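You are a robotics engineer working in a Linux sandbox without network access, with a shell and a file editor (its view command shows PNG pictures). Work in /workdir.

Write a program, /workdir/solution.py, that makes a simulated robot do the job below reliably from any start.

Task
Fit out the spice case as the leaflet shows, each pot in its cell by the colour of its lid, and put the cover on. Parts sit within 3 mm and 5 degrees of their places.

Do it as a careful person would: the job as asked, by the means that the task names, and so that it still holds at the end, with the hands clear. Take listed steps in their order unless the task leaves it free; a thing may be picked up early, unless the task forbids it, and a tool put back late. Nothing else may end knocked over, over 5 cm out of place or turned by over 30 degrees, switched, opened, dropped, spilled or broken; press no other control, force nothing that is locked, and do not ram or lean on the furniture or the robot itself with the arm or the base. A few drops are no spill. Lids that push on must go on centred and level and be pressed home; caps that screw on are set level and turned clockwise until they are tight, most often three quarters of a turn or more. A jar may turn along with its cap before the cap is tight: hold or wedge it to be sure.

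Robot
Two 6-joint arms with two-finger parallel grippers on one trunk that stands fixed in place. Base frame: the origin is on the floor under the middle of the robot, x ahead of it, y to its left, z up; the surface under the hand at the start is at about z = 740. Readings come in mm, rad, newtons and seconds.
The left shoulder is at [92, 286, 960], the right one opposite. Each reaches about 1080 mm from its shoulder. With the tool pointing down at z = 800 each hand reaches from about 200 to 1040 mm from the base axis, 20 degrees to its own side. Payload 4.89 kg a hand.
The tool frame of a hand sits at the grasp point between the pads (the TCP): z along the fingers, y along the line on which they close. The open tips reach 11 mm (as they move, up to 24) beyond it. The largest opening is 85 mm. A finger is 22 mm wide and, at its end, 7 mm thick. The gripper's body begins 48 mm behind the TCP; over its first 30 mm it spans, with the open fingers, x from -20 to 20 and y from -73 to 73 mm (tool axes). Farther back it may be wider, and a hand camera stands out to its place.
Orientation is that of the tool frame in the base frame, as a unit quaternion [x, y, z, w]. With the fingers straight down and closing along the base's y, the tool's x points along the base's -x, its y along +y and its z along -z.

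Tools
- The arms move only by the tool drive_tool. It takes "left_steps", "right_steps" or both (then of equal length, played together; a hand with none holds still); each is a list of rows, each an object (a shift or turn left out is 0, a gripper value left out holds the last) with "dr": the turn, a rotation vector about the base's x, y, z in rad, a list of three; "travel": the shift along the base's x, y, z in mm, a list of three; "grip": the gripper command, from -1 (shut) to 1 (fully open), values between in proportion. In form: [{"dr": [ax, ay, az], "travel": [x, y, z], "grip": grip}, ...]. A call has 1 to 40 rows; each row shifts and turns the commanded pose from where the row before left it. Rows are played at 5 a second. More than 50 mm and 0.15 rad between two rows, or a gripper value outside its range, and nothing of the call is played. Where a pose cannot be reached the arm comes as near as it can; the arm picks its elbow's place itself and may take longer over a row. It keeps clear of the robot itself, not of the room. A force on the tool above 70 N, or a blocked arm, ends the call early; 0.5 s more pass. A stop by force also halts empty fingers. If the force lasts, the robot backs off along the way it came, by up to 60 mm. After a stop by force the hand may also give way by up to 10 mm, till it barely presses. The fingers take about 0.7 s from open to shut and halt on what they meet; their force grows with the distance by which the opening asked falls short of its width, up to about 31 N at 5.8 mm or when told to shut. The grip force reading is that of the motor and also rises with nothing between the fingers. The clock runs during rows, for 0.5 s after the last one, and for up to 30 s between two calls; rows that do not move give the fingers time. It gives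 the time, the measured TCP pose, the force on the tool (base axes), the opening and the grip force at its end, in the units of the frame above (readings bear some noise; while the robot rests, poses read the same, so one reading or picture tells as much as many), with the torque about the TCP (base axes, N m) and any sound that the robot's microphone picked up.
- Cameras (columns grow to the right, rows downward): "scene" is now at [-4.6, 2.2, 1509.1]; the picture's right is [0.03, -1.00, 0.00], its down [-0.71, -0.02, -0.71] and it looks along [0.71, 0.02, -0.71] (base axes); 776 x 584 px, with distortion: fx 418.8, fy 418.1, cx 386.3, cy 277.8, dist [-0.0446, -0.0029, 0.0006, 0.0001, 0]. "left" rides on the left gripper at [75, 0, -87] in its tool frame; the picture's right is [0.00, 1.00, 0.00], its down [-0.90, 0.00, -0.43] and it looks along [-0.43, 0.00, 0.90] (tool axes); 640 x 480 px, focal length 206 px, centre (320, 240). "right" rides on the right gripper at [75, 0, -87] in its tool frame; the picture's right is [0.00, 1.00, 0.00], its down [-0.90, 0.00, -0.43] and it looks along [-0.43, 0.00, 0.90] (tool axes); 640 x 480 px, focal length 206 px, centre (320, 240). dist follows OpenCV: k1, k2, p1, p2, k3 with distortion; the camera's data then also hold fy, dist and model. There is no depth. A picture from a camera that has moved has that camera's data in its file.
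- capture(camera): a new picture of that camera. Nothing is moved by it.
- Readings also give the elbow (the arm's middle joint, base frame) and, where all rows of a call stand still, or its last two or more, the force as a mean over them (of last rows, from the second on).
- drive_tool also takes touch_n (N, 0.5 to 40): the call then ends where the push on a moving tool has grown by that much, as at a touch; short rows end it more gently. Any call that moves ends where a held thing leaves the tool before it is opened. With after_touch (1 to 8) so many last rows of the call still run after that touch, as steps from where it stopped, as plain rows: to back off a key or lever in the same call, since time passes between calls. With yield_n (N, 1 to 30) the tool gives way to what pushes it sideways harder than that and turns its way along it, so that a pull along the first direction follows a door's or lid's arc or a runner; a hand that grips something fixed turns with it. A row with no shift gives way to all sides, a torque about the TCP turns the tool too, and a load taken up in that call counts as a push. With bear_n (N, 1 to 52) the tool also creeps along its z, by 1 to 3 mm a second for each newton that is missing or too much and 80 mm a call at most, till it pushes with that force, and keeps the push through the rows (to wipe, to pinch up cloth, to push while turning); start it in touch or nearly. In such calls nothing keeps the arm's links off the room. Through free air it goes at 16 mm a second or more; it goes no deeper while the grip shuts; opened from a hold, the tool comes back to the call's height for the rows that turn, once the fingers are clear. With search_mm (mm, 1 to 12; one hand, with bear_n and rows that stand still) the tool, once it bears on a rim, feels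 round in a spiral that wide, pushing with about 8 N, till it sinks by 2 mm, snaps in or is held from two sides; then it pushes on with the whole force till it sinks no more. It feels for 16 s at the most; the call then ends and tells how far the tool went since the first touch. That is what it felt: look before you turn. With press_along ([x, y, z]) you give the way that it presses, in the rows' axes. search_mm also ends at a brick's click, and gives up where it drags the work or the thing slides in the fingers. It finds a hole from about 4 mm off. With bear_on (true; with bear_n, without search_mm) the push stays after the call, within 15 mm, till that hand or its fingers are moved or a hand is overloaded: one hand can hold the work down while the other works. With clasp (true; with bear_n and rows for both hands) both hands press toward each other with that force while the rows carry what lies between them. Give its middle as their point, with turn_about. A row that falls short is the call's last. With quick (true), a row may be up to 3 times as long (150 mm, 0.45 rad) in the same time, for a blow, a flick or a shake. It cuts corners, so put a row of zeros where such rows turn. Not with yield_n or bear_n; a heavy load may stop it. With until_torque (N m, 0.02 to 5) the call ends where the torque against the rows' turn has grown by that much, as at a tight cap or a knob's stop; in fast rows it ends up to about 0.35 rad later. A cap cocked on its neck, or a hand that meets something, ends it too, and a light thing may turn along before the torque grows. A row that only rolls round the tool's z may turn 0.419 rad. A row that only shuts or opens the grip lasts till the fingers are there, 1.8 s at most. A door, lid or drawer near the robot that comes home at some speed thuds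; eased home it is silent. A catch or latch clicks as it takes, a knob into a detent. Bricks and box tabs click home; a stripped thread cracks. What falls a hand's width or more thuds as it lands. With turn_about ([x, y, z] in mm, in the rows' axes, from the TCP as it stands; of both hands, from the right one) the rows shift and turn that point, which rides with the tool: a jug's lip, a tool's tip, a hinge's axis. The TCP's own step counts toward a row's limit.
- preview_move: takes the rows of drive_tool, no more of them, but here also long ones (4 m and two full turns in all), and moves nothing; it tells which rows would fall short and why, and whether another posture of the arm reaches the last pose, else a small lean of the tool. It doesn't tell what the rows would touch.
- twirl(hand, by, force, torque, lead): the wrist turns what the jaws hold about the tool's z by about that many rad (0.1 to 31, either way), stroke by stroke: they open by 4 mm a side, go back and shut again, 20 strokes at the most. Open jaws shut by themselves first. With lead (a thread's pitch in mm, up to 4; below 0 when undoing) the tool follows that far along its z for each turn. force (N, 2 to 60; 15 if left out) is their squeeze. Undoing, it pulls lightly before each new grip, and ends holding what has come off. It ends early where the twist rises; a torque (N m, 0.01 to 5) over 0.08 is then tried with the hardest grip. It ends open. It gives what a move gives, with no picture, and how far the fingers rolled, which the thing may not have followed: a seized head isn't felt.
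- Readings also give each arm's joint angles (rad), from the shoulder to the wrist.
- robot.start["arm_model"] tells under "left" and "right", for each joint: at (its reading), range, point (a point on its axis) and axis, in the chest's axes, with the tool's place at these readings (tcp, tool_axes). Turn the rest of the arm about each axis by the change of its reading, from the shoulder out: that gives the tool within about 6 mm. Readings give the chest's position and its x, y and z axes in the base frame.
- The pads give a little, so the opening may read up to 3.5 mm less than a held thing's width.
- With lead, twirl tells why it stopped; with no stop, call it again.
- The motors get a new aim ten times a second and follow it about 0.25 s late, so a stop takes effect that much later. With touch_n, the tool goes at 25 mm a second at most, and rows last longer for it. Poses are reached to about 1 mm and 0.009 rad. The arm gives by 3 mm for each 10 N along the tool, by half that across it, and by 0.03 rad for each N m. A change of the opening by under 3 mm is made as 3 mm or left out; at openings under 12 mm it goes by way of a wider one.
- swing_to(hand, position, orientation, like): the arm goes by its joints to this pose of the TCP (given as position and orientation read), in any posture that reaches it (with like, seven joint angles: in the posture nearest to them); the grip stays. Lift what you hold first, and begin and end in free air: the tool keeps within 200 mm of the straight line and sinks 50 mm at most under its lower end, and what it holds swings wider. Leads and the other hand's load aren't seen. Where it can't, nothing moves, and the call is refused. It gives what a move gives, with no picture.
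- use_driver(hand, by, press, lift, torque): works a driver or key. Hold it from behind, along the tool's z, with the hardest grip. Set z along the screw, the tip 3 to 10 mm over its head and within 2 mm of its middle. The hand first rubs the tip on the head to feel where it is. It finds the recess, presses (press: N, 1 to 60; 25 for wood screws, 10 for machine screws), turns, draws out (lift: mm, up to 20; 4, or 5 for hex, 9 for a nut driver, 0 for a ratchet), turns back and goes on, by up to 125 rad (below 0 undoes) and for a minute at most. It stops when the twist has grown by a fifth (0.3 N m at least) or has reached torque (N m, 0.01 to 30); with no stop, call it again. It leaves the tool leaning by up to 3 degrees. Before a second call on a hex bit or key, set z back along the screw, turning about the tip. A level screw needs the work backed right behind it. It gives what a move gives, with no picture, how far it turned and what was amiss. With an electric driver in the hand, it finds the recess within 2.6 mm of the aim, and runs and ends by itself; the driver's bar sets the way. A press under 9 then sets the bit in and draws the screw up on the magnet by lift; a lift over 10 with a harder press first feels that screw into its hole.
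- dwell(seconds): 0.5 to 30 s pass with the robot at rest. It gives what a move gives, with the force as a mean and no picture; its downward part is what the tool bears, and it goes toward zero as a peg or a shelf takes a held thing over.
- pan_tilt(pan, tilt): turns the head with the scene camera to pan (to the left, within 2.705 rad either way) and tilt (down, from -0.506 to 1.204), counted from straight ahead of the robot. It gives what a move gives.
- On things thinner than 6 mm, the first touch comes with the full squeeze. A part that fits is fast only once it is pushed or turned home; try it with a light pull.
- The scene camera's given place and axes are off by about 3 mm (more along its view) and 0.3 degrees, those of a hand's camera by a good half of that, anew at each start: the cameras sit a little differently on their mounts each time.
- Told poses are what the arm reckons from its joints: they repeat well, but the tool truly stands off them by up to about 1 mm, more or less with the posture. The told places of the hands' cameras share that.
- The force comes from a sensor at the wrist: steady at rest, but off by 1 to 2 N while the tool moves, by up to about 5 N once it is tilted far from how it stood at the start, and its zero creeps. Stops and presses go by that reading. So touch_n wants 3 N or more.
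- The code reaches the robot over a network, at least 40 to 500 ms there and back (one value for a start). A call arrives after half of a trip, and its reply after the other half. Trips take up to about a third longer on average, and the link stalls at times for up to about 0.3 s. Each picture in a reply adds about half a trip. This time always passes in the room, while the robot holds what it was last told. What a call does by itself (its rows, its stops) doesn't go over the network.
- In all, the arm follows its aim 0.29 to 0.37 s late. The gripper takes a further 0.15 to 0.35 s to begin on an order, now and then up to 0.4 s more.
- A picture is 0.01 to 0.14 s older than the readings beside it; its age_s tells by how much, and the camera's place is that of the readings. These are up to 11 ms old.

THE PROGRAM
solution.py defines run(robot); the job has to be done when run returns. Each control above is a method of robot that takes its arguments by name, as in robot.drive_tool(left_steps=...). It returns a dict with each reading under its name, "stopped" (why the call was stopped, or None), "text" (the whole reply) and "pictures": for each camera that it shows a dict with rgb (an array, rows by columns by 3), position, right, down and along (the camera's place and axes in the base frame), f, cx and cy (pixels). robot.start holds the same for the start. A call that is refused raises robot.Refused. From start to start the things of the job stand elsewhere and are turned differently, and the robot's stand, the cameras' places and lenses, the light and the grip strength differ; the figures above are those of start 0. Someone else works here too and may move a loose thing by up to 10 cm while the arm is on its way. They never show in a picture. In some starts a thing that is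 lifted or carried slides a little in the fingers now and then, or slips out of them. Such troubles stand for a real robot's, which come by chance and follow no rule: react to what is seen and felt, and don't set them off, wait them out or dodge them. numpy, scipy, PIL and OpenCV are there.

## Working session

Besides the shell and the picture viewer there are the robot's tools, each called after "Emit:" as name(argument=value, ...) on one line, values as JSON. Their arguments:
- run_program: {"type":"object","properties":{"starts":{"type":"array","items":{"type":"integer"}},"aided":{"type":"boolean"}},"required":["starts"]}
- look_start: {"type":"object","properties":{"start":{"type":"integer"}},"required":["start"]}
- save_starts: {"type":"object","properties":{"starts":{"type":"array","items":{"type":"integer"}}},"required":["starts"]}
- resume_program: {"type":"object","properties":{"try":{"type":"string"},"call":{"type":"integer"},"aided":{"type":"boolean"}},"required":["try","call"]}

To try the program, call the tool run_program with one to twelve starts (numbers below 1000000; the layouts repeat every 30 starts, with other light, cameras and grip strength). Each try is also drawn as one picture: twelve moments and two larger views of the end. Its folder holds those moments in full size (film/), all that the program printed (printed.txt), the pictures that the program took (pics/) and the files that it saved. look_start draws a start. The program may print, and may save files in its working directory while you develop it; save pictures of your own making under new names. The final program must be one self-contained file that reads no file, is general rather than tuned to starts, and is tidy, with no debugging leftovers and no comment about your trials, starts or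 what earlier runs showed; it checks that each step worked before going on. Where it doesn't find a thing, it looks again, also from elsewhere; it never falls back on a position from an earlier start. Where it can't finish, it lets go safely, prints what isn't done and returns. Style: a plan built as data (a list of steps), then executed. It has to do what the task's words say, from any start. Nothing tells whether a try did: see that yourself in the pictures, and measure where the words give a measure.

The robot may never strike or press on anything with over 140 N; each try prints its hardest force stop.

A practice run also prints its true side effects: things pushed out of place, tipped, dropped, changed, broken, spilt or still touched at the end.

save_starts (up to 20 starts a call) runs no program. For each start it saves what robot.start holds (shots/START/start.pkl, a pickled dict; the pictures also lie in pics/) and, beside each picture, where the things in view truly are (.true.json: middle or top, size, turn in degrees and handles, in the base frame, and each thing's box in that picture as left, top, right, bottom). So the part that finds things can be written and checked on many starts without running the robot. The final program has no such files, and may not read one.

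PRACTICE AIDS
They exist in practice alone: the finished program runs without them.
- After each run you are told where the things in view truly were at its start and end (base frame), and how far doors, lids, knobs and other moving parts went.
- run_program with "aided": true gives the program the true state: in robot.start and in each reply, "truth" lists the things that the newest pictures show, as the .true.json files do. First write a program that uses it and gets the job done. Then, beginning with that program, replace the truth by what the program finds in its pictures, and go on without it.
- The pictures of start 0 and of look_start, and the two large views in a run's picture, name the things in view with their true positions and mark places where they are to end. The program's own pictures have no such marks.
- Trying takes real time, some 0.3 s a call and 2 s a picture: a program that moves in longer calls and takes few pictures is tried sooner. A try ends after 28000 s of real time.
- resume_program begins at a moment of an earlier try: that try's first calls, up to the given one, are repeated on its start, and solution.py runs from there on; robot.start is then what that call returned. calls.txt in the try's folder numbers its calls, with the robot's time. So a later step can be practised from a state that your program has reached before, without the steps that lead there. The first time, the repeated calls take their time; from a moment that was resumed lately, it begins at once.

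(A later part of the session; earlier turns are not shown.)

```bash
cd /workdir && cat src/3_arm.py && cat debug.py build.sh util.py
```

```text
# ---------------------------------------------------------------- moving
# A hand's frame is its tool frame turned upright: z points back up the fingers, x away from the
# camera, and the fingers close along y.

UPRIGHT = np.diag([-1.0, 1.0, -1.0, 1.0])
FAST, SLOW, CREEP = 45.0, 12.0, 3.0           # mm a row
CLEAR = TABLE + 96                            # whatever is carried passes above this
HOVER = TABLE + 125                           # the empty hand travels above this


class Trouble(Exception):
    """Something went wrong that a fresh look and another try may mend."""


def fingertip(opening):
    """How far the fingers reach beyond the grasp point."""
    return np.interp(opening, (24, 40, 60, 85), (24, 22.5, 19, 11))


def hand_points(opening):
    """Points on the outside of fingers, knuckles and camera."""
    tip, inner = -fingertip(opening), opening / 2
    profile = [(0, 0), (7, 0), (0, 15), (9, 15), (0, 37), (14, 37), (33, 45)]
    points = [(x, side * (inner + y), tip + z)
              for (y, z), x, side in product(profile, (-11, 0, 11), (-1, 1))]
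    return np.array(points + list(product((-95, -55), (-22, 22), (75, 105))))


class Arm:
    def __init__(self, robot, side, readings):
        self.robot, self.side, self.readings = robot, side, readings
        model = robot.start["arm_model"][side]
        joints, across = np.array(model["point"]), np.array(model["axis"][1])
        flat = joints - np.outer(joints @ across, across)
        self.shoulder = joints[0] + robot.start["chest position"]
        self.offset = (model["tcp"] - joints[0]) @ across
        self.length = norm(flat[3] - flat[1]) + norm(flat[4] - flat[3])
        self.wrist = (joints[6] - joints[5]) @ model["axis"][5]
        self.tool = (model["tcp"] - joints[5]) @ model["tool_axes"][2]
        self.home = pose(330, self.shoulder[1] * 1.2, TABLE + 260)
        self.hand = self.read_hand()
        self.aim = self.hand                  # the pose that the arm was last told
        self.camera_poses = []                # its camera's, in the hand's frame
        self.mount = np.zeros(6)              # how its camera truly sits, against what is told
        self.held = None                      # the thing in the fingers
        self.first_grip = self.grip = None    # its pose in the hand when it was taken, and now

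    def read_hand(self):
        tool = pose(*self.readings[self.side + "_position"])
        tool[:3, :3] = Rotation.from_quat(self.readings[self.side + "_orientation"]).as_matrix()
        return tool @ UPRIGHT

    def note_camera(self, camera):
        """Take the hand's pose from that of its camera, which is told more finely."""
        self.camera_poses.append(inv(self.read_hand()) @ camera)
        self.hand = camera @ inv(np.mean(self.camera_poses, 0))

    @property
    def opening(self):
        return self.readings[self.side + "_grip_width"]

    @property
    def force(self):
        return np.array(self.readings[self.side + "_wrist_force"])

    @property
    def moment(self):
        return np.array(self.readings[self.side + "_moment"])

    def posture(self, hand):
        """The heading of the arm, the length that it has to spare, and the twist of its wrist."""
        x, y, z = hand[:3, 3] + self.tool * hand[:3, 2] - self.shoulder
        out = np.sqrt(max(x * x + y * y - self.offset ** 2, 1.0))
        heading = np.arctan2(y, x) - np.arctan2(self.offset, out)
        ahead = np.array([np.cos(heading), np.sin(heading), 0])
        link = unit(np.cross((-ahead[1], ahead[0], 0), hand[:3, 2]))
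        spare = self.length - norm(out * ahead + (0, 0, z) - abs(self.wrist) * link)
        twist = np.arctan2(-link @ hand[:3, 1], link @ hand[:3, 0])
        return np.degrees(heading), spare, np.degrees(twist)

    def reaches(self, hand, margin=6.0):
        _, spare, twist = self.posture(hand)
        return margin < spare < self.length - 160 and abs(twist) < 155

    def within_reach(self, hand, margin=2.0):
        """The pose, drawn toward the shoulder as far as is needed to reach it."""
        for _ in range(8):
            lack = margin - self.posture(hand)[1]
            if lack > 0:
                hand = shifted(hand, *lack * unit(self.shoulder[:2] - hand[:2, 3]))
        return hand

    def path(self, start, end, pace):
        """Poses along a straight move that turns the wrist the way its joint allows."""
        def numbers(hand):
            yaw, pitch, roll = Rotation.from_matrix(hand[:3, :3]).as_euler("ZYX", degrees=True)
            heading = self.posture(hand)[0]
            return np.array([*hand[:3, 3], heading + wrap(yaw - heading), pitch, roll])

        first, last = numbers(start), numbers(end)
        count = int(max(norm((last - first)[:3]) / pace, norm((last - first)[3:]) / 7)) + 1
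        return [self.within_reach(pose(*row)) for row in np.linspace(first, last, count + 1)[1:]]

    def drive(self, rows, **options):
        try:
            reply = self.robot.drive_tool(**{self.side + "_steps": rows}, **options)
        except self.robot.Refused as refusal:
            raise Trouble(f"the {self.side} arm refused a move: {refusal}") from refusal
        self.readings.update(reply)
        self.hand = self.read_hand()
        if self.held:
            self.held.pose = self.hand @ self.grip
            if self.opening < 3 or "left the" in (reply["stopped"] or ""):
                lost, self.held, self.aim = self.held, None, self.hand
                lost.pose = None
                raise Trouble(f"the {lost.name} slipped out of the fingers")
        return reply["stopped"]

    def move(self, *waypoints, pace=FAST, opening=None, touch=None, settle=0):
        """Go through the waypoints.  With touch (N), return whether a touch ended the move."""
        poses = [self.aim]
        for waypoint in waypoints:
            poses += self.path(poses[-1], waypoint, pace)
        poses += poses[-1:] * settle
        rows = [{"travel": (end - start)[:3, 3].tolist(), "dr": turn_between(start, end).tolist()}
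                for start, end in zip(poses, poses[1:])]
        if opening is not None:
            rows[0]["grip"] = opening / 42.5 - 1
        stopped = None
        while rows and not stopped:
            stopped = self.drive(rows[:40], **({"touch_n": touch} if touch else {}))
            del rows[:40]
        self.aim = self.stopping_place(poses) if stopped else poses[-1]
        astray = norm((self.hand - self.aim)[:3, 3])
        touched = bool(stopped and touch and "as was asked" in stopped)
        if astray > 4 and not touched:
            self.aim = self.hand
        if (stopped or astray > 8) and not touched:
            raise Trouble(stopped or f"the {self.side} arm fell short of its aim")
        return touched

    def stopping_place(self, poses):
        """The pose on a path that lies nearest to the hand."""
        here, nearest = self.hand, []
        for start, end in zip(poses, poses[1:]):
            step = np.concatenate([(end - start)[:3, 3], 100 * turn_between(start, end)])
            gone = np.concatenate([(here - start)[:3, 3], 100 * turn_between(start, here)])
            step *= np.clip(gone @ step / max(step @ step, 1e-9), 0, 1)
            place = nudge(step / (1, 1, 1, 100, 100, 100), start[:3, 3]) @ start
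            nearest.append((norm(gone - step), place))
        return min(nearest, key=lambda pair: pair[0])[1]

    def set_opening(self, opening):
        self.drive([{"grip": min(opening, 85) / 42.5 - 1}])

    def travel(self, target, opening=None):
        """Take the empty hand to a pose, over everything on the table."""
        if self.aim[2, 3] < HOVER - 15:
            self.move(shifted(self.aim, z=HOVER - self.aim[2, 3]), pace=2 * SLOW)
        self.move(self.within_reach(target), opening=opening, settle=2)

    def park(self):
        if norm((self.aim - self.home)[:3, 3]) > 20:
            self.travel(self.home)




# ======== development logging, not part of the program
import pickle as _pk, time as _tm
np.set_printoptions(precision=2, suppress=True, linewidth=200)
def _p(T):
    if T is None: return 'None'
    e=Rotation.from_matrix(T[:3,:3]).as_euler('ZYX',degrees=True)
    return '(%.2f %.2f %.2f | %.2f %.1f %.1f)'%(*T[:3,3],*e)
_S={'n':0,'pic':0,'clock':0,'log':[],'sup':0}
def _log(*a): print('[c%d p%d t%.0f]'%(_S['n'],_S['pic'],_S['clock']),*a,flush=True)
def _state(b):
    ts=[b.case]+b.parts
    return dict(things=[(None if t.pose is None else t.pose.copy(),t.fitted,t.inspected) for t in ts],
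        arms=[(a.mount.copy(),ts.index(a.held) if a.held else None,a.grip,a.aim,a.first_grip) for a in b.arms],
        table=(b.table.pose[:2,3],*(2*b.table.shape.solids[0].half[:2]),yaw_of(b.table.pose)),head=b.head_mount.copy())
class _Rec:
    def __init__(s,r): s.r=r; s.start=r.start; s.Refused=r.Refused; _S['log'].append(('start',{},s.strip(r.start)))
    def strip(s,d):
        d=dict(d); d['pictures']={k:{a:b for a,b in v.items() if a!='rgb'} for k,v in d['pictures'].items()}; return d
    def __getattr__(s,n):
        def f(**kw):
            st=_state(_S['bench']) if 'bench' in _S else None
            r=getattr(s.r,n)(**kw); _S['n']+=1; _S['pic']+=len(r['pictures']); _S['clock']=r.get('clock',_S['clock'])
            _S['log'].append((n,kw,s.strip(r),st))
            extra=[l for l in r['text'].split('\n') if not l.startswith(('left','right','chest','head','clock','taken')) and 'as was asked' not in l]
            if extra: _log('TEXT',extra)
            for t in (r.get('truth') or []) if n=='capture' else []:
                c=np.array(t.get('centre',t.get('middle',[0,0,0]))); k=_S.setdefault('tr',{}).setdefault(t['name'],[])
                b=_S.get('bench')
                mine=[x for x in (b.things if b else []) if x.shape.kind.split()[-1] in t['name']]
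                if any(norm((apply(x.pose,(0,0,t['size'][2]/2))-c))<4 for x in mine) and k: continue
                if not any(norm(c-o)<4 for o in k):
                    if k and ('divider' not in t['name'] or len(k)>2): _log('      TRUTH',t['name'],c,t.get('yaw'),'tilt',t.get('tilt'))
                    k.append(c)
            return r
        return f
def _wrap(owner,name,show):
    g=owner if isinstance(owner,dict) else None
    if not (name in g if g else hasattr(owner,name)): return
    f=g[name] if g else getattr(owner,name)
    def w(*a,**k):
        gen=show(*a,**k); next(gen)
        try: r=f(*a,**k)
        except Trouble as e:
            _log('  !',name,e,'sup %.2f'%_S['sup']); raise
        try: gen.send(r)
        except StopIteration: pass
        return r
    if g: g[name]=w
    else: setattr(owner,name,w)
def _on(owner):
    def d(f): _wrap(owner,f.__name__[1:],f)
    return d
@_on(globals())
def _fit(views,thing,*a,**k):
    r=yield; _S['sup']=r
    if 'hook' in _S: _S['hook'](views,thing,r)
@_on(globals())
def _sightings(*a,**k):
    r=yield; _S['merit']=[round(float(m),2) for m,_ in r]
    if len(a[0])>1: _S.setdefault('sv',{})[a[1]]=_S['merit']
@_on(globals())
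def _slot_darkness(v,p):
    r=yield; _log('slots %.3f yaw %.0f sup %.2f'%(r,yaw_of(p),_S['sup']))
@_on(globals())
def _step_evidence(*a):
    r=yield; _log('  step evidence %.2f'%r)
@_on(Bench)
def _find_case(s,*a):
    _S['bench']=s
    yield; _log('case',_p(s.case.pose),'table',_p(s.table.pose),s.table.shape.solids[0].half[:2],'mounts',[(a.mount*[1,1,1,1e3,1e3,1e3]) for a in s.arms],s.head_mount[:3])
@_on(Bench)
def _survey(s,*a):
    t=_tm.process_time(); yield; _log('survey cpu %.1f'%(_tm.process_time()-t))
    for p in s.parts:
        if not p.fitted: _log('   ',p.name,_p(p.pose),_S['sv'].get(p.shape))
@_on(Bench)
def _carry_out(s,step):
    _log('STEP',step.part,_p(step.place)); yield
@_on(Bench)
def _confirm(s,v,t):
    b=t.pose; yield; _log('  confirm',t.name,_p(t.pose),'moved',_p(inv(b)@t.pose),_S['merit'])
@_on(Bench)
def _pick_up(s,t,c):
    _log('  pick',c.arm.side,'cost %.1f'%c.cost,_p(c.pick),c.turn,c.seating); r=yield; _log('  picked',r,c.arm.opening,c.arm.readings[c.arm.side+'_grip_force'])
@_on(Bench)
def _measure_held(s,arm,*a):
    b=arm.grip; yield; _log('  held change',_p(inv(b)@arm.grip),arm.opening,'at',_p(arm.held.pose))
@_on(Bench)
def _track_case(s,*a):
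    b=s.case.pose; r=yield; _log('  case change',_p(inv(b)@s.case.pose),'sup %.2f'%_S['sup'],r)
@_on(Bench)
def _line_up(s,arm,t):
    n=_S['n']; yield; _log('  lined',_S['n']-n,_p(inv(t)@arm.held.pose),arm.force,arm.moment)
@_on(Bench)
def _lower(s,arm,g,*a,**k):
    r=yield; _log('  lowered',a,_p(inv(g)@arm.held.pose),arm.force@g[:3,:3],arm.moment@g[:3,:3])
@_on(Bench)
def _feel_in(s,arm,g):
    n=_S['n']; f,m=arm.force,arm.moment; r=yield
    if _S['n']>n: _log('  felt',_S['n']-n-len(HANDLING[arm.held.shape.kind].catches),r,_p(inv(g)@arm.held.pose),' '.join('%.1f/%.2f'%((np.array(x[2][arm.side+'_wrist_force'])-f)[2],(np.array(x[2][arm.side+'_moment'])-m)@g[:3,1]) for x in _S['log'][n+1:]))
@_on(Bench)
def _set_down(s,arm,spot):
    _log('  set down',_p(spot)); yield
@_on(Bench)
def _check_seat(s,v,t,place):
    r=yield; _log('  seat',t.name,r,_p(inv(s.case.pose@place)@t.pose),'sup %.2f'%_S['sup'])
_run=run
def run(robot):
    t=_tm.time()
    try: _run(_Rec(robot))
    finally:
        _pk.dump(_S['log'],open('calls.pkl','wb')); _log('END real %.0f cpu %.0f'%(_tm.time()-t,_tm.process_time())); print(' '*3000)
#!/bin/sh
cd /workdir; cat src/*.py > solution.py; [ "$1" = clean ] || cat debug.py >> solution.py; python3 -c "import runpy; runpy.run_path('solution.py')"
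import numpy as np, cv2, pickle, json
def load(s): return pickle.load(open(f'/workdir/shots/{s}/start.pkl','rb'))
def project(c,P):
    P=np.asarray(P,float); d=P-np.asarray(c['position'])
    z=d@np.asarray(c['along']); x=d@np.asarray(c['right'])/z; y=d@np.asarray(c['down'])/z
    if c.get('dist') is not None:
        k1,k2,p1,p2,k3=c['dist']; r=x*x+y*y; k=1+k1*r+k2*r*r+k3*r**3
        x,y=x*k+2*p1*x*y+p2*(r+2*x*x), y*k+p1*(r+2*y*y)+2*p2*x*y
    return np.stack([c['cx']+c['f']*x,c['cy']+c.get('fy',c['f'])*y],-1)
def ortho(c,z,x0,x1,y0,y1,res):
    xs=np.arange(x1,x0,-res); ys=np.arange(y1,y0,-res)
    X,Y=np.meshgrid(xs,ys,indexing='ij')
    uv=project(c,np.stack([X,Y,np.full_like(X,z)],-1)).astype(np.float32)
    return cv2.remap(c['rgb'],uv[...,0],uv[...,1],cv2.INTER_CUBIC)
def truth(s):
    seen={}
    for c in ('scene','left','right'):
        for t in json.load(open(f'/workdir/shots/{s}/pics/000_{c}.true.json'))['things']:
            seen[(t['name'],tuple(t.get('centre',[])))]=t
    return list(seen.values())
def save(p,im): cv2.imwrite(p,im[...,::-1] if im.ndim==3 else im)
def loadpic(p):
    c=json.load(open(p.replace('.png','.json')))
    c={k:(np.array(v) if isinstance(v,list) else v) for k,v in c.items()}
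    c['rgb']=cv2.imread(p)[...,::-1].copy(); return c
def plane(c,o,u,v,u0,u1,v0,v1,k=6,gamma=0.65,grid=10):
    """rectify to plane o+a*u+b*v, a to the right, b up; tick marks"""
    A,Bv=np.meshgrid(np.arange(u0,u1,1/k),np.arange(v1,v0,-1/k))
    P=np.asarray(o,float)+A[...,None]*np.asarray(u)+Bv[...,None]*np.asarray(v)
    uv=project(c,P).astype(np.float32)
    im=cv2.remap(c['rgb'],uv[...,0],uv[...,1],cv2.INTER_CUBIC)
    im=(255*(im/255.)**gamma).astype(np.uint8)
    for a in range(int(np.ceil(u0/grid))*grid,int(u1),grid):
        for b in range(int(np.ceil(v0/grid))*grid,int(v1),grid):
            cv2.circle(im,(int((a-u0)*k),int((v1-b)*k)),1,(0,255,255),-1)
        if a%(2*grid)==0: cv2.putText(im,str(a),(int((a-u0)*k)-8,12),0,0.4,(0,0,255),1)
    for b in range(int(np.ceil(v0/grid))*grid,int(v1),grid): cv2.putText(im,str(b),(0,int((v1-b)*k)+4),0,0.4,(0,0,255),1)
    return im
def ax(d): return np.array([np.cos(np.radians(d)),np.sin(np.radians(d)),0])
Z=np.array([0,0,1.])
def lib():
    import types,glob,sys
    m=types.ModuleType('sol'); sys.modules['sol']=m
    src=''.join(open(f).read() for f in sorted(glob.glob('/workdir/src/*.py')))
    open('/tmp/sol.py','w').write(src)
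    exec(compile(src,'/tmp/sol.py','exec'),m.__dict__); return m
def draw(S,view,things,k=2,others=None,label=False):
    im=cv2.resize(np.clip(view.rgb*np.array([140,155,130]),0,255).astype(np.uint8),None,fx=k,fy=k,interpolation=cv2.INTER_CUBIC)
    for t in things:
        if t.pose is None: continue
        P,_,_=S.visible_edges(view,t,things if others is None else others)
        for p in (view.project(P)+0.5)*k-0.5:
            cv2.circle(im,(int(round(p[0])),int(round(p[1]))),0 if k<3 else 1,(255,0,255) if t.shape.kind!='pot' else (0,255,255),-1)
        if label and len(P): cv2.putText(im,t.name[:6],tuple(int(a) for a in view.project(P).mean(0)*k),0,0.35,(255,255,255),1)
    return im

def put_state(S,b,st):
    ts=[b.case]+b.parts
    for t,(p,f,h) in zip(ts,st['things']): t.pose,t.fitted,t.inspected=p,f,h
    for a,(m,h,g,aim,*fg) in zip(b.arms,st['arms']): a.first_grip=fg[0] if fg else g; a.mount[:]=m; a.held=None if h is None else ts[h]; a.grip=g; a.aim=aim
    b.table=S.table_top(*st['table']); b.head_mount[:]=st['head']
class Run:
    def __init__(s,n):
        import glob
        n,_,st=str(n).partition(':'); s.dir=glob.glob('/workdir/runs/%03d_start%s'%(int(n),st or '*'))[0]; s.L=pickle.load(open(s.dir+'/calls.pkl','rb'))
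        files=[f for f in sorted(glob.glob(s.dir+'/pics/*.png'),key=lambda f:int(f.split('/')[-1].split('_')[0])) if '/000_' not in f]
        s.pic=dict(zip([i for i,e in enumerate(s.L) if i and e[2]['pictures']],files))
    def replay(s,b,call):
        for a in b.arms: a.camera_poses=[]
        for e in s.L[1:call]:
            b.arms[0].readings.update(e[2])
            for a in b.arms:
                a.hand=a.read_hand(); p=e[2]['pictures'].get(a.side)
                if p:
                    M=np.eye(4);M[:3]=np.array([p[k] for k in('right','down','along','position')]).T; a.note_camera(M)
    def bench(s,S,call):
        """bench as it was before the call, and the view that the call returned"""
        class R: start=dict(s.L[0][2]); Refused=Exception
        b=S.Bench(R,S.build_plan()); put_state(S,b,s.L[call][3])
        s.replay(b,call)
        for i,a in enumerate(b.arms):
            if a.held and len(s.L[call][3]['arms'][i])<5:
                k=call
                while s.L[k][3]['arms'][i][1] is not None: k-=1
                a.first_grip=s.L[k+1][3]['arms'][i][2]
        if call not in s.pic: return b,None,None
        cam=s.L[call][1]['camera']; arm={'left':b.arms[0],'right':b.arms[1],'scene':None}[cam]
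        R.capture=lambda camera: {'pictures':{camera:loadpic(s.pic[call])}}
        return b,arm,b.look(arm)

def _p(T):
    from scipy.spatial.transform import Rotation
    if T is None: return 'None'
    e=Rotation.from_matrix(T[:3,:3]).as_euler('ZYX',degrees=True)
    return '(%.2f %.2f %.2f | %.2f %.1f %.1f)'%(*T[:3,3],*e)
np.set_printoptions(precision=2,suppress=True,linewidth=200)
```

```bash
cd /workdir && cat src/4_job.py
```

```text
# ---------------------------------------------------------------- the job

LEAFLET = (("red", "orange", "yellow", "green"),       # the lids from above, back row first
           ("teal", "blue", "purple", "pink"),
           ("brown", "black", "grey", "white"))


@dataclass
class Handling:
    """How one kind of part is gripped and brought home."""
    width: float                # between the fingers
    opening: float              # of the fingers as they come down
    tips: float                 # the height on the part that the fingertips reach down to
    turns: tuple                # the turns that leave it the same
    seatings: tuple             # those of them in which it may be put into the case
    tilt: float                 # the most that the hand may be tilted for reach
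    length: float               # half of it, where its ends have to meet the case
    entry: float                # how far over its seat it begins to engage
    clearance: float            # by how much it may be off there
    home: float                 # from how far over its seat nothing can stop it any more
    play: tuple                 # how far it may have shifted in the fingers
    catches: tuple = ()         # drops after which it may be caught, and whether by its sides


DIVIDER = dict(width=8, opening=22, tips=14, clearance=0.5, home=6,
               play=(8, 0.4, 3, 0.003, 0.04, 0.005))
HANDLING = {
    "long divider": Handling(turns=(0, 180), seatings=(0, 180), tilt=30, length=105, entry=44,
                             catches=((8, True), (8, True), (9, False)), **DIVIDER),
    "short divider": Handling(turns=(0,), seatings=(0,), tilt=25, length=81, entry=36,
                              catches=((8, True), (9, False)), **DIVIDER),
    "pot": Handling(width=42, opening=56, tips=43, turns=tuple(range(0, 360, 15)),
                    seatings=(45, 135, 225, 315), tilt=15, length=0, entry=36, clearance=1.2,
                    home=22, play=(4, 0.7, 3, 0.003, 0.01, 1e-4)),
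    "tube": Handling(width=24, opening=38, tips=3, turns=(0, 180), seatings=(0, 180), tilt=10,
                     length=75, entry=14, clearance=1.0, home=5, play=(10, 1, 3, 1e-4, 0.03, 0.01)),
    "cover": Handling(width=28, opening=50, tips=52, turns=(0, 180), seatings=(0, 180), tilt=15,
                      length=110, entry=8, clearance=0.7, home=2.5,
                      play=(3, 1, 3, 0.01, 0.03, 0.05)),
}


@dataclass
class Step:
    part: str
    place: np.ndarray           # in the case's frame


def build_plan():
    """The leaflet's steps in their order."""
    plan = [Step("long divider", pose(0, y, FLOOR)) for y in LONG_SLOTS]
    plan += [Step("short divider", pose(x, 18.75, FLOOR, 90)) for x in SHORT_SLOTS]
    plan += [Step(colour + " pot", pose(x, y, FLOOR))
             for y, row in zip(CELL_ROWS, LEAFLET) for x, colour in zip(CELL_COLUMNS, row)]
    return plan + [Step("tube", pose(0, TUBE_ROW, CRADLE)), Step("cover", pose(0, 0, RIM))]


@dataclass
class Carry:
    """One way to take a thing from where it is to a place."""
    cost: float
    arm: Arm
    turn: float                 # which of the thing's like turns is gripped
    pick: np.ndarray            # the hand's pose in the frame of the thing so turned
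    hold: np.ndarray            # the same once the fingers have squared it up
    seating: float              # the turn in which it is put down


def at_height(matrix, z):
    return shifted(matrix, z=z - matrix[2, 3])


class Bench:
    """The robot, and what it knows of the things on the table."""

    def __init__(self, robot, plan):
        self.robot = robot
        readings = dict(robot.start)
        self.arms = [Arm(robot, side, readings) for side in ("left", "right")]
        shapes = {shape.kind: shape for shape in (
            long_divider_shape(), short_divider_shape(), tube_shape(), cover_shape())}
        shapes.update({colour + " pot": pot_shape(colour) for colour in LID_COLOURS})
        self.case = Thing("case", case_shape())
        self.parts = [Thing(step.part, shapes[step.part]) for step in plan]
        head = robot.start["pictures"]["scene"]
        eye, along = np.asarray(head["position"]), np.asarray(head["along"])
        self.table = table_top(eye + along * (TABLE - eye[2]) / along[2], 300, 800, 0)
        self.head_mount = np.zeros(6)
        self.overview = []

    @property
    def things(self):
        return [thing for thing in [self.case] + self.parts if thing.pose is not None]

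    def take_over(self, arm):
        """Give one arm the room over the table."""
        for other in self.arms:
            if other is not arm:
                other.park()

    def look(self, arm=None):
        """A new view from a hand, or from the head."""
        camera = arm.side if arm else "scene"
        picture = self.robot.capture(camera=camera)["pictures"][camera]
        if not arm:
            return View(picture, self.table, self.head_mount)
        view = View(picture, self.table, arm.mount, arm.opening)
        arm.note_camera(view.told)
        return view

    def look_from(self, arm, hand, opening=None):
        self.take_over(arm)
        arm.travel(hand, opening)
        return self.look(arm)

    # ------------------------------------------------------------ finding things

    def find_case(self):
        """Find table and case, and learn from the case how each camera truly sits."""
        self.take_over(None)
        scene = self.look()
        self.table = find_table(scene, self.table.pose[:2, 3]) or self.table
        score, guess = search([scene], self.case.shape, TABLE, self.table.pose[:2, 3], 600, step=4)[0]
        if score < 0.15:
            raise Trouble("the case is not in sight")
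        self.case.inspected = False
        for arm in sorted(self.arms, key=lambda arm: norm(arm.shoulder - guess[:3, 3])):
            x, y = guess[:2, 3]
            heading = arm.posture(guess)[0]
            views = [self.look_from(arm, pose(x, y, HOVER + rise, heading + turn, pitch), 85)
                     for rise, turn, pitch in ((70, 0, -12), (-12, -105, 0), (-12, 0, 0), (-12, 105, 0))]
            if not self.case.inspected:
                self.face_case(views, guess)
            fit(views, self.case, reaches=(8, 5, 3, 2, 2, 2), calibrate=True)
            if min(fit([view], self.case, play=[1e-4] * 6, reaches=(2,)) for view in views) < 0.6:
                arm.mount[:] = 0
                raise Trouble("the views of the case do not agree")
            guess = self.case.pose
        rough = Thing("case", self.case.shape, self.case.pose)
        if fit([scene], rough, reaches=(8, 5, 3, 2)) > 0.4:
            error = (self.case.pose - rough.pose)[:3, 3]
            self.head_mount[:3] += error @ scene.camera[:3, :3]

    def face_case(self, views, guess):
        """Settle which side of the case is its front, by its proportions and its slots."""
        place = search(views, self.case.shape, TABLE, guess[:2, 3], 130, step=2)[0][1]
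        ranking = []
        for turn in (0, 90, 180, 270):
            self.case.pose = place @ pose(yaw=turn)
            support = fit(views[:1], self.case, reaches=(8, 5, 3, 2))
            ranking.append((slot_darkness(views, self.case.pose) + 0.1 * support, self.case.pose))
        ranking.sort(key=lambda pair: -pair[0])
        if ranking[0][0] < ranking[1][0] + 0.03:
            raise Trouble("it is not clear which side of the case is its front")
        self.case.pose, self.case.inspected = ranking[0][1], True

    def track_case(self, *views):
        """Bring the case, and what sits in it, up to date with new views."""
        case, before = self.case, self.case.pose
        fitted = [part for part in self.parts if part.fitted]
        dividers = [part for part in fitted if "divider" in part.name]

        def attempt(start):
            case.move_to(at_height(start, TABLE), fitted)
            start, hiding = case.pose, [thing for thing in self.things if thing not in dividers]
            support = fit(views, case, hiding[1:], (3, 3, 0.3, 1e-4, 1e-4, 0.02), riders=dividers)
            found = case.pose
            case.move_to(start, dividers)
            return support, found

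        support, found = attempt(before)
        if support < 0.7:
            yaws = yaw_of(before) + np.arange(-40, 41, 2.0)
            guess = search(views, case.shape, TABLE, before[:2, 3], 140, yaws, 2)[0][1]
            support, found = max((support, found), attempt(guess), key=lambda pair: pair[0])
        case.move_to(found if support > 0.5 else before, fitted)
        return support > 0.5

    def survey(self, shift=0.0):
        """Look over the whole table with all cameras and find every part that is still loose."""
        x, y = self.table.pose[:2, 3]
        views = []
        for arm in self.arms:
            side = np.sign(arm.shoulder[1])
            views += [self.look_from(arm, pose(x - back + shift, y + side * out, TABLE + 290, 0, -8), 85)
                      for back, out in ((240, 130), (70, 320), (240, 430))]
        self.take_over(None)
        views.append(self.look())
        self.overview = views
        self.track_case(*views[:-1])
        loose = [part for part in self.parts if not part.fitted]
        found = []
        for part in loose:
            part.pose, part.inspected = None, False
        for shape in dict.fromkeys(part.shape for part in loose):
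            count = sum(part.shape is shape for part in loose)
            found += sightings(views, shape, self.table.pose[:2, 3], 680, 2 * count + 1, self.things, 3)
        for _, seen in sorted(found, key=lambda pair: -pair[0]):
            part = next((p for p in loose if p.shape is seen.shape and p.pose is None), None)
            if (part and self.table.distance(seen.pose[:3, 3]) < 0
                    and not any(overlap(seen, other) for other in self.things)):
                part.pose = seen.pose

    def confirm(self, views, thing):
        """Measure a loose thing in close views; look round it if it is no longer there."""
        shape, others = thing.shape, [other for other in self.things if other is not thing]
        near = yaw_of(thing.pose) + np.arange(-6, 7, 1.5) if shape.period else None
        levels = sorted(np.add(TABLE, shape.levels), key=lambda z: abs(z - thing.pose[2, 3]))
        for radius, count, step, yaws in ((12 * len(views), len(views), 1, near), (140, 4, 2, None)):
            for merit, seen in sightings(views, shape, thing.pose[:2, 3], radius, count, others,
                                         step, yaws, levels[:len(views)]):
                if merit > 0.18 and not any(overlap(seen, other) for other in others):
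                    turn = yaw_of(seen.pose) - yaw_of(thing.pose)
                    thing.pose = seen.pose @ pose(yaw=wrap(turn, shape.period or 1e-6) - turn)
                    return
        thing.pose = None
        raise Trouble(f"the {thing.name} is not where it was")

    def inspect(self, thing):
        """See from the side how high a long thing lies, and which end of it is which."""
        arm = min(self.arms, key=lambda arm: norm(arm.shoulder - thing.pose[:3, 3]))
        heading = arm.posture(thing.pose)[0]
        yaw = heading + wrap(yaw_of(thing.pose) + 90 - heading, 180)
        over, views = arm.within_reach(pose(*thing.pose[:2, 3], HOVER, yaw), 15), []
        for back in (50, 0, -140):
            views.append(self.look_from(arm, over @ pose(-back)))
            if len(views) > 1:
                self.confirm(views, thing)
                evidence = 1
                if thing.name == "short divider":
                    evidence = sum(step_evidence(view, thing, self.things) for view in views)
                if abs(evidence) > 0.5:
                    thing.pose = thing.pose @ pose(yaw=0 if evidence > 0 else 180)
                    thing.inspected = True
                    return
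        raise Trouble("the ends of a short divider cannot be told apart")

    # ------------------------------------------------------------ choosing how

    def room(self, hand, opening, thing):
        """The least gap between a hand at a pose and all things but one."""
        points = apply(hand, hand_points(opening))
        return min([other.distance(points).min() for other in self.things
                    if other is not thing and apart(other.pose, hand) < 260], default=50)

    def plan_carry(self, arm, thing, start, goal, seatings):
        """The plainest grip with which an arm can take a thing at start and put it at goal."""
        how = HANDLING[thing.shape.kind]
        flips = (0, 180) if len(how.turns) == 1 else (0,)
        leans = (0, -4, 4, -8, 8) if "divider" in thing.name else (0,)

        def strain(hand, part):
            raised = shifted(hand, z=CLEAR - part[2, 3])
            if not (arm.reaches(hand) and arm.reaches(raised)):
                return np.inf
            _, spare, twist = arm.posture(raised)
            return (twist / 100) ** 2 + ramp(spare, 20, 0)

        best = None
        for tilt in sorted(np.arange(-how.tilt, how.tilt + 1, 5), key=abs):
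            for flip in flips:
                if best and best.cost < abs(tilt):
                    return best
                hold = (pose(z=how.tips + 8 + abs(tilt) / 10, yaw=flip, pitch=tilt)
                        @ pose(z=fingertip(how.width) - 8))
                put_cost, seating = min((strain(goal @ pose(yaw=turn) @ hold, goal), turn)
                                        for turn in seatings)
                for turn, lean in product(how.turns, leans) if put_cost < np.inf else ():
                    pick = pose(z=5, roll=lean) @ pose(z=-5) @ hold
                    hand = start @ pose(yaw=turn) @ pick
                    cost = abs(tilt) + 4 * abs(lean) + put_cost + strain(hand, start)
                    if cost < (best.cost if best else np.inf):
                        gap = self.room(hand, how.opening, thing)
                        cost += 12 * ramp(gap, 14, 0) ** 2
                        if gap > 1.5 and cost < (best.cost if best else np.inf):
                            best = Carry(cost, arm, turn, pick, hold, seating)
        return best

    def best_carry(self, thing, start, goal, seatings):
        ways = [self.plan_carry(arm, thing, start, goal, seatings) for arm in self.arms]
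        return min(filter(None, ways), key=lambda way: way.cost, default=None)

    def free_spots(self, thing):
        """Places on the bare table, in easy reach of both arms, where a thing can stand."""
        how, step = HANDLING[thing.shape.kind], 4
        grid = square_grid(self.table.pose[:2, 3], 700, step)
        ground = np.dstack([grid, np.full(grid.shape[:2], TABLE + 10)])
        planes = [view.level(grid, TABLE) for view in self.overview]
        bare = np.max([bare_table(cv2.blur(rgb, (2, 2))) * seen for rgb, seen in planes], 0) > 0.5
        bare &= self.table.distance(ground) < -25
        for other in self.things:
            local = np.abs(apply(inv(other.pose), ground))[..., :2]
            extent = np.max([np.abs(s.middle) + s.half for s in other.shape.solids], 0)[:2]
            bare &= (local > extent + 3).any(-1)
        room = step * cv2.distanceTransform(np.uint8(bare), cv2.DIST_L2, 5)
        farthest = np.max([norm(grid - arm.shoulder[:2], axis=-1) for arm in self.arms], 0)
        spots = []
        for yaw in range(0, 180, 15) if how.length else (0,):
            along = np.linspace(-1, 1, 15)[:, None] * how.length * pose(yaw=yaw)[:2, 0]
            gap = np.min([View.sample(room, (grid + d - grid[0, 0]) / step) for d in along], 0)
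            gap = np.minimum(gap, room - (15 if how.length else 0)) - how.width / 2
            merit = np.where(gap > 6, np.minimum(gap, 35) - 0.3 * np.maximum(farthest - 850, 0)
                             - 0.02 * norm(grid - self.case.pose[:2, 3], axis=-1), -np.inf)
            for _ in range(2 if how.length else 8):
                peak = np.unravel_index(merit.argmax(), merit.shape)
                if merit[peak] > -50:
                    spots.append((merit[peak], pose(*grid[peak], TABLE, yaw)))
                merit[norm(grid - grid[peak], axis=-1) < 40] = -np.inf
        return [spot for _, spot in sorted(spots, key=lambda pair: -pair[0])]

    def plan_relay(self, thing, goal, limit):
        """A carry to a spot from which the other arm takes the thing on more easily."""
        how = HANDLING[thing.shape.kind]
        for spot in self.free_spots(thing)[:8]:
            first = self.best_carry(thing, thing.pose, spot, how.turns)
            second = self.best_carry(thing, spot, goal, how.seatings)
            if first and second and first.arm is not second.arm and second.cost < limit:
                return first, spot
        return None

    # ------------------------------------------------------------ handling things

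    def pick_up(self, thing, carry):
        """Grip a thing and lift it clear.  Returns False if it turns out to have been moved."""
        arm, how = carry.arm, HANDLING[thing.shape.kind]
        expected = thing.pose = thing.pose @ pose(yaw=carry.turn)
        self.confirm([self.look_from(arm, at_height(expected @ carry.pick, HOVER), how.opening)], thing)
        hand = thing.pose @ carry.pick
        if (apart(expected, thing.pose) > 8 or norm(turn_between(expected, thing.pose)) > 0.1
                or not arm.reaches(hand, 2)):
            thing.inspected = False
            return False
        above = shifted(hand, z=32)
        arm.move(at_height(above, max(above[2, 3], HOVER - 25)), pace=SLOW)
        if arm.move(hand, pace=5, touch=5):
            thing.pose = None
            raise Trouble(f"the fingers met something on their way down to the {thing.name}")
        arm.set_opening(0)
        if abs(arm.opening - how.width) > 3.6:
            arm.set_opening(max(how.opening, arm.opening + 8))
            thing.pose = None
            raise Trouble(f"the fingers did not get hold of the {thing.name}")
        off = (inv(thing.pose) @ arm.hand - carry.pick)[:3, 3]
        arm.held = thing
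        arm.first_grip = arm.grip = inv(shifted(carry.hold, x=off[0], z=off[2]))
        return True

    def bring_over(self, arm, goal):
        """Carry the held thing over a place; long things turn only on the robot's side of it."""
        if arm.held.pose[2, 3] < CLEAR - 10:
            arm.move(shifted(arm.aim, z=CLEAR - arm.held.pose[2, 3]), pace=SLOW)
        target = at_height(goal, CLEAR) @ inv(arm.grip)
        waypoints = [target]
        if HANDLING[arm.held.shape.kind].length and apart(arm.aim, target) > 50:
            lane = min(arm.aim[0, 3], target[0, 3], self.case.pose[0, 3] - 30)
            waypoints = [shifted(end, x=lane - end[0, 3]) for end in (arm.aim, target)] + waypoints
        arm.move(*waypoints, settle=2)

    def measure_held(self, arm, view):
        """See how a thing sits in the fingers, where it may have slid down or swung."""
        thing, how = arm.held, HANDLING[arm.held.shape.kind]
        taken, pivot, ranking = arm.hand @ arm.first_grip, (0, 0, how.tips + 12), []
        for slide, swing in product((0, 5, 10, 15, 20), (0, -0.12, 0.12)):
            thing.pose = shifted(taken, z=-slide) @ nudge(np.array([0, 0, 0, 0, swing, 0]), pivot)
            foot = [Thing("foot", pot_foot_shape(), thing.pose)] if thing.shape.kind == "pot" else []
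            play = np.multiply(how.play, (1, 1, 1 if slide else 0.1, 1, 1, 1))
            support = fit([view], thing, (), play, (12, 6, 3, 2, 2), pivot, foot)
            risen = thing.pose[2, 3] > taken[2, 3] + 2.5
            ranking.append((support - 0.06 * (slide > 0) - 0.3 * abs(swing) - 0.15 * risen, thing.pose))
        support, place = max(ranking, key=lambda pair: pair[0])
        if support > 0.4:
            arm.grip = inv(arm.hand) @ place
        thing.pose = arm.hand @ arm.grip
        if support <= 0.4:
            raise Trouble(f"the {thing.name} does not sit in the fingers as it should")

    def allow_for_slide(self, arm, top):
        """A held thing that touches down higher than the top beneath it has slid by that much."""
        slide = arm.held.pose[2, 3] - top
        if slide > 2.5:
            arm.held.pose = shifted(arm.held.pose, z=-slide)
            arm.first_grip = arm.grip = inv(arm.hand) @ arm.held.pose

    def line_up(self, arm, target):
        """Bring the held thing to a pose, making up for what the arm falls short by."""
        how = HANDLING[arm.held.shape.kind]
        ends = [(-how.length, 0, 0), (how.length, 0, 0)]
        wanted = target @ inv(arm.grip)
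        arm.move(wanted, pace=CREEP, settle=3)
        for _ in range(2):
            miss = apply(inv(target) @ arm.held.pose, ends) - ends
            if np.abs(miss[:, :2]).max() > 0.7 * how.clearance:
                lack = np.concatenate([(wanted - arm.hand)[:3, 3], turn_between(arm.hand, wanted)])
                aim = nudge(0.6 * lack, wanted[:3, 3]) @ arm.aim
                arm.move(shifted(aim, z=2), aim, pace=CREEP, settle=3)

    def feel_in(self, arm, goal):
        """Work a divider past the edges that can catch it.  An end that rests beside its slot
        is swept sideways; one that rests on the wall is drawn back from it."""
        free_force, free_moment = arm.force, arm.moment
        along, across = goal[:2, 0], goal[:2, 1]
        for drop, sideways in HANDLING[arm.held.shape.kind].catches:
            moves = [shifted(arm.aim, z=-drop)]
            for sweep in (1, -2, 3, -4, 5, -6, None):
                if arm.move(*moves, pace=CREEP, touch=14, settle=4):
                    return False
                tipping = (arm.moment - free_moment) @ goal[:3, 1]
                if (arm.force - free_force)[2] + 10 * abs(tipping) < 2.7:
                    break
                if sweep is None:
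                    return False
                aside = shifted(arm.aim, *(sweep * across if sideways else np.sign(tipping) * along))
                moves = [aside, aside, shifted(aside, z=-1.5)]
        return True

    def lower(self, arm, goal):
        """Lower the held thing till it rests on something; returns its height over the goal."""
        arm.move(shifted(arm.aim, z=goal[2, 3] - arm.held.pose[2, 3] - 6), pace=CREEP, touch=6)
        return arm.held.pose[2, 3] - goal[2, 3]

    def let_go(self, arm):
        width = arm.opening
        arm.held = None
        arm.set_opening(width + 9)
        arm.move(at_height(arm.aim, max(HOVER, arm.aim[2, 3] + 40)), pace=SLOW, settle=1)

    def set_down(self, arm, spot):
        thing = arm.held
        self.bring_over(arm, spot)
        self.measure_held(arm, self.look(arm))
        arm.move(at_height(spot, CLEAR - 5) @ inv(arm.grip), pace=SLOW)
        blocked = arm.move(shifted(spot, z=8) @ inv(arm.grip), pace=5, touch=4)
        if blocked or self.lower(arm, spot) > 5:
            raise Trouble(f"something is in the way where the {thing.name} was to stand")
        self.let_go(arm)

    def sight(self, arm):
        """Measure the held thing and the case in one picture."""
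        view = self.look(arm)
        self.measure_held(arm, view)
        if not self.track_case(view):
            raise Trouble("the case is not where it was")

    def insert(self, arm, place):
        """Put the held thing into its place in the case, starting afresh if it catches."""
        thing, how = arm.held, HANDLING[arm.held.shape.kind]
        for shift in [(0, 0)] * 3 + [(0, 1), (0, -1), (1, 0), (-1, 0), (0, 0)]:
            goal = self.case.pose @ place
            self.bring_over(arm, goal)
            self.sight(arm)
            if apart(goal, self.case.pose @ place) > 8:
                continue
            goal = self.case.pose @ place
            arm.move(at_height(goal, CLEAR - 15) @ inv(arm.grip), pace=SLOW)
            if arm.move(shifted(goal, z=how.entry + 8) @ inv(arm.grip), pace=5, touch=4):
                self.allow_for_slide(arm, goal[2, 3] + how.entry)
                continue
            self.sight(arm)
            if apart(goal, self.case.pose @ place) > 5:
                continue
            goal = self.case.pose @ place
            self.line_up(arm, goal @ pose(*1.5 * how.clearance * np.array(shift), how.entry + 3))
            if self.feel_in(arm, goal) and self.lower(arm, goal) < 2:
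                return
            self.allow_for_slide(arm, goal[2, 3] + how.entry)
            self.sight(arm)
            if thing.pose[2, 3] - goal[2, 3] < how.home:
                return
        raise Trouble(f"the {thing.name} does not go home")

    def check_seat(self, view, thing, place):
        """Whether a view shows a thing in its place in the case."""
        self.track_case(view)
        goal = thing.pose = self.case.pose @ place
        support = fit([view], thing, self.things, play=(3, 3, 1.5, 0.01, 0.02, 0.02))
        thing.fitted = (support > 0.4 and norm((thing.pose - goal)[:3, 3]) < 3
                        and norm(turn_between(goal, thing.pose)) < np.radians(5))
        return thing.fitted

    def carry_out(self, step):
        """Do one step of the plan, and see that it is done."""
        for _ in range(8):
            goal = self.case.pose @ step.place
            loose = [part for part in self.things if part.name == step.part and not part.fitted]
            if not loose:
                raise Trouble(f"no {step.part} is in sight")
            thing = min(loose, key=lambda part: (part.pose[2, 3] > TABLE + 10, part.pose[0, 3]))
            how = HANDLING[thing.shape.kind]
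            if len(thing.shape.levels) > 1 and not thing.inspected:
                self.inspect(thing)
            carry = self.best_carry(thing, thing.pose, goal, how.seatings)
            awkward = not carry or carry.cost > 0.7 * how.tilt + 4
            relay = awkward and self.plan_relay(thing, goal, carry.cost - 4 if carry else np.inf)
            if relay:
                carry, spot = relay
                if self.pick_up(thing, carry):
                    self.set_down(carry.arm, spot @ pose(yaw=carry.seating))
            elif not carry:
                raise Trouble(f"no arm can bring the {thing.name} to its place")
            elif self.pick_up(thing, carry):
                place = step.place @ pose(yaw=carry.seating)
                self.insert(carry.arm, place)
                self.let_go(carry.arm)
                if not self.check_seat(self.look(carry.arm), thing, place):
                    print("SEAT?", thing.name)
                thing.fitted, thing.pose = True, self.case.pose @ place
                return
        raise Trouble(f"the {step.part} does not stay where it is seen")


def run(robot):
    plan = build_plan()
    bench = Bench(robot, plan)
    bench.find_case()
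    bench.survey()
    for step in plan:
        for attempt in range(3):
            try:
                bench.carry_out(step)
                break
            except Trouble as trouble:
                print("TROUBLE", trouble)
                for arm in bench.arms:
                    if arm.held:
                        bench.look(arm)
                        arm.move(shifted(arm.aim, z=40))
                        bench.look(arm)
                        bench.look()
                        return
                bench.survey()
        else:
            return
    bench.take_over(None)
```

```bash
cd /workdir && cat sum.py t4.py t9.py t10.py; ls runs; df -h . | tail -1
```

```text
import sys,re,glob
full='-f' in sys.argv
for a in [a for a in sys.argv[1:] if a!='-f']:
  n,_,st=a.partition(':')
  for d in sorted(glob.glob('/workdir/runs/%03d_start%s'%(int(n),st or '*'))):
    print('==',d.split('/')[-1]); cur=None; out=[]
    def flush():
        global cur
        if cur and (full or cur[1]): print(cur[0][:420])
        cur=None
    ok=0
    for l in open(d+'/printed.txt'):
        l=l.rstrip(); m=re.match(r'\[c(\d+) p\d+ t\d+\] +(.*)',l); c,t=(m.group(1),m.group(2)) if m else ('',l)
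        nums=[float(x) for x in re.findall(r'-?\d+\.\d+',t)]
        if not t.strip(): continue
        if t.startswith('STEP'): flush(); cur=['c'+c+' '+t[5:t.index('(')],False]; nl=0
        elif t.startswith('pick ') and cur:
            cur[0]+=' '+t.split()[1][0].upper()
            if abs(nums[5])+abs(nums[6])>0: cur[0]+='(tilt %.0f,%.0f)'%(nums[5],nums[6])
        elif t.startswith('picked False') and cur: cur[0]+=' MOVED'; cur[1]=True
        elif t.startswith('set down') and cur: cur[0]+=' relay'
        elif t.startswith('felt') and cur:
            k=int(t.split()[1])
            if k>0 or 'False' in t: cur[0]+=' f+%d%s'%(k,'X' if 'False' in t else ''); cur[1]|='False' in t
        elif t.startswith('lowered') and cur:
            cur[0]+=' gap%.1f'%nums[2]; cur[1]|=abs(nums[2])>=2
        elif t.startswith('held change') and cur:
            if max(map(abs,nums[:3]))>2.5 or max(map(abs,nums[3:6]))>2: cur[0]+=' c%s held[%.1f %.1f %.1f|%.1f %.1f]'%(c,*nums[:5]); cur[1]=True
        elif t.startswith('case change') and cur:
            if max(map(abs,nums[:3]))>2.5 or 'False' in t: cur[0]+=' c%s case[%.1f %.1f|%.1f s%.2f]'%(c,nums[0],nums[1],nums[3],nums[6]); cur[1]=True
        elif t.startswith('seat') and cur:
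            cur[0]+=' seat%s[%.1f %.1f %.1f|%.1f %.1f s%.2f]'%('' if 'True' in t else 'BAD',*nums[:3],*nums[4:7]); cur[1]|='True' not in t; ok+='True' in t
        elif t.startswith(('TRUTH','TEXT','END')) or not m or 'None' in t:
            k=cur and [ '   ..',False]; 
            if cur and not t.startswith('END'): cur[1]=cur[1] or len(cur[0])>6
            flush(); print('  c'+c,t[:260], 'seated %d'%ok if t.startswith('END') else '', l[:20] if t.startswith('END') else ''); cur=k
    flush()
import util,sys,numpy as np
S=util.lib()
R=util.Run(sys.argv[1]); ims=[]
for c in sys.argv[2:]:
    c=int(c); b,arm,v=R.bench(S,c)
    if c+1<len(R.L): util.put_state(S,b,R.L[c+1][3])
    ims.append(util.draw(S,v,b.things,k=2)[:800,160:1120] if len(sys.argv)>3 else util.draw(S,v,b.things,k=2))
if len(ims)>2 and len(ims)%2: ims.append(ims[0]*0)
util.save('/tmp/m.png',np.vstack([np.hstack(ims[i:i+2]) for i in range(0,len(ims),2)]))
import util,sys,numpy as np,time
from util import _p
S=util.lib(); inv=np.linalg.inv
for rn in sys.argv[1:]:
  R=util.Run(rn); E={}
  for c in R.pic:
    if not R.L[c][3] or all(a[1] is None for a in R.L[c][3]['arms']): continue
    b,arm,v=R.bench(S,c)
    if not arm or not arm.held: continue
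    th=arm.held
    T=[t for t in R.L[c][2]['truth'] if th.shape.kind.split()[-1] in t['name'] and np.linalg.norm(t['centre'][:2]-th.pose[:2,3])<25]
    try: b.measure_held(arm,v)
    except S.Trouble as e: print(c,e); continue
    if not T:
        d=inv(arm.first_grip)@arm.grip
        if np.linalg.norm(d[:3,3])>2.5: print(c,th.name,'no truth',_p(d))
        continue
    t=T[0]; e=S.apply(th.pose,(0,0,t['size'][2]/2))-t['centre']; dt=S.slant_of(th.pose)-t['tilt']
    E.setdefault(th.shape.kind,[]).append([*e,dt])
    if np.linalg.norm(e)>2.5 or abs(dt)>1.5: print(c,th.name,e,'tilt',t['tilt'],round(dt,1))
  for k,e in E.items(): print(k,len(e),np.mean(e,0),np.std(e,0))
import util,sys,numpy as np,time,cv2
from util import _p
S=util.lib(); inv=np.linalg.inv
R=util.Run('11:5'); b,_,_=R.bench(S,227)
V=[R.bench(S,c)[2] for c in R.pic if 212<c<=227]
sh=b.parts[0].shape
for z in (758,740):
  for sc,p in S.search(V,sh,z,b.table.pose[:2,3],680,None,3,4):
    t=S.Thing('x',sh,p); print(round(sc,2),_p(p),round(S.fit(V,t,[b.case],reaches=(3,2,2)),2))
g=S.square_grid((940,188),140,1); A=[];B=[]
for v in V[:4]+V[-1:]:
    rgb,seen=v.level(g,794); A.append(np.clip(rgb*[140,155,130],0,255)); B.append(np.dstack([S.light_wood(rgb)*255]*3))
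R=util.Run('11:1'); C=[]
for c in (440,442,445,501):
    b,arm,v=R.bench(S,c); C.append(cv2.resize(util.draw(S,v,b.things,k=2),(700,525),interpolation=cv2.INTER_AREA))
util.save('/tmp/m.png',np.vstack([np.hstack(A),np.hstack(B),np.hstack(C[:2]),np.hstack(C[2:])]).astype('uint8'))
002_start1
003_start1
004_start2
005_start2
006_start8
007_start2
008_start2
009_start1
009_start2
010_start2
010_start5
011_start1
011_start5
/dev/vda        252G  1.9G   80G   3% /
```

```bash
cd /workdir && sed -i 's/np.hstack(A),np.hstack(B)/np.hstack(A)[:,:1400],np.hstack(B)[:,:1400]/' t10.py && python3 t10.py
```

```text
0.43 (724.54 -449.32 758.00 | 92.00 0.0 0.0) 0.61
0.4 (754.54 -389.32 758.00 | 92.00 0.0 0.0) 0.61
0.39 (691.54 -449.32 758.00 | 92.00 0.0 0.0) 0.59
0.35 (721.54 -368.32 758.00 | 92.00 0.0 0.0) 0.47
0.17 (730.54 -437.32 740.00 | 92.00 0.0 0.0) 0.32
0.16 (766.54 -455.32 740.00 | 92.00 0.0 0.0) 0.31
0.15 (697.54 -440.32 740.00 | 94.00 0.0 0.0) 0.3
0.14 (763.54 -374.32 740.00 | 90.00 0.0 0.0) 0.3
```

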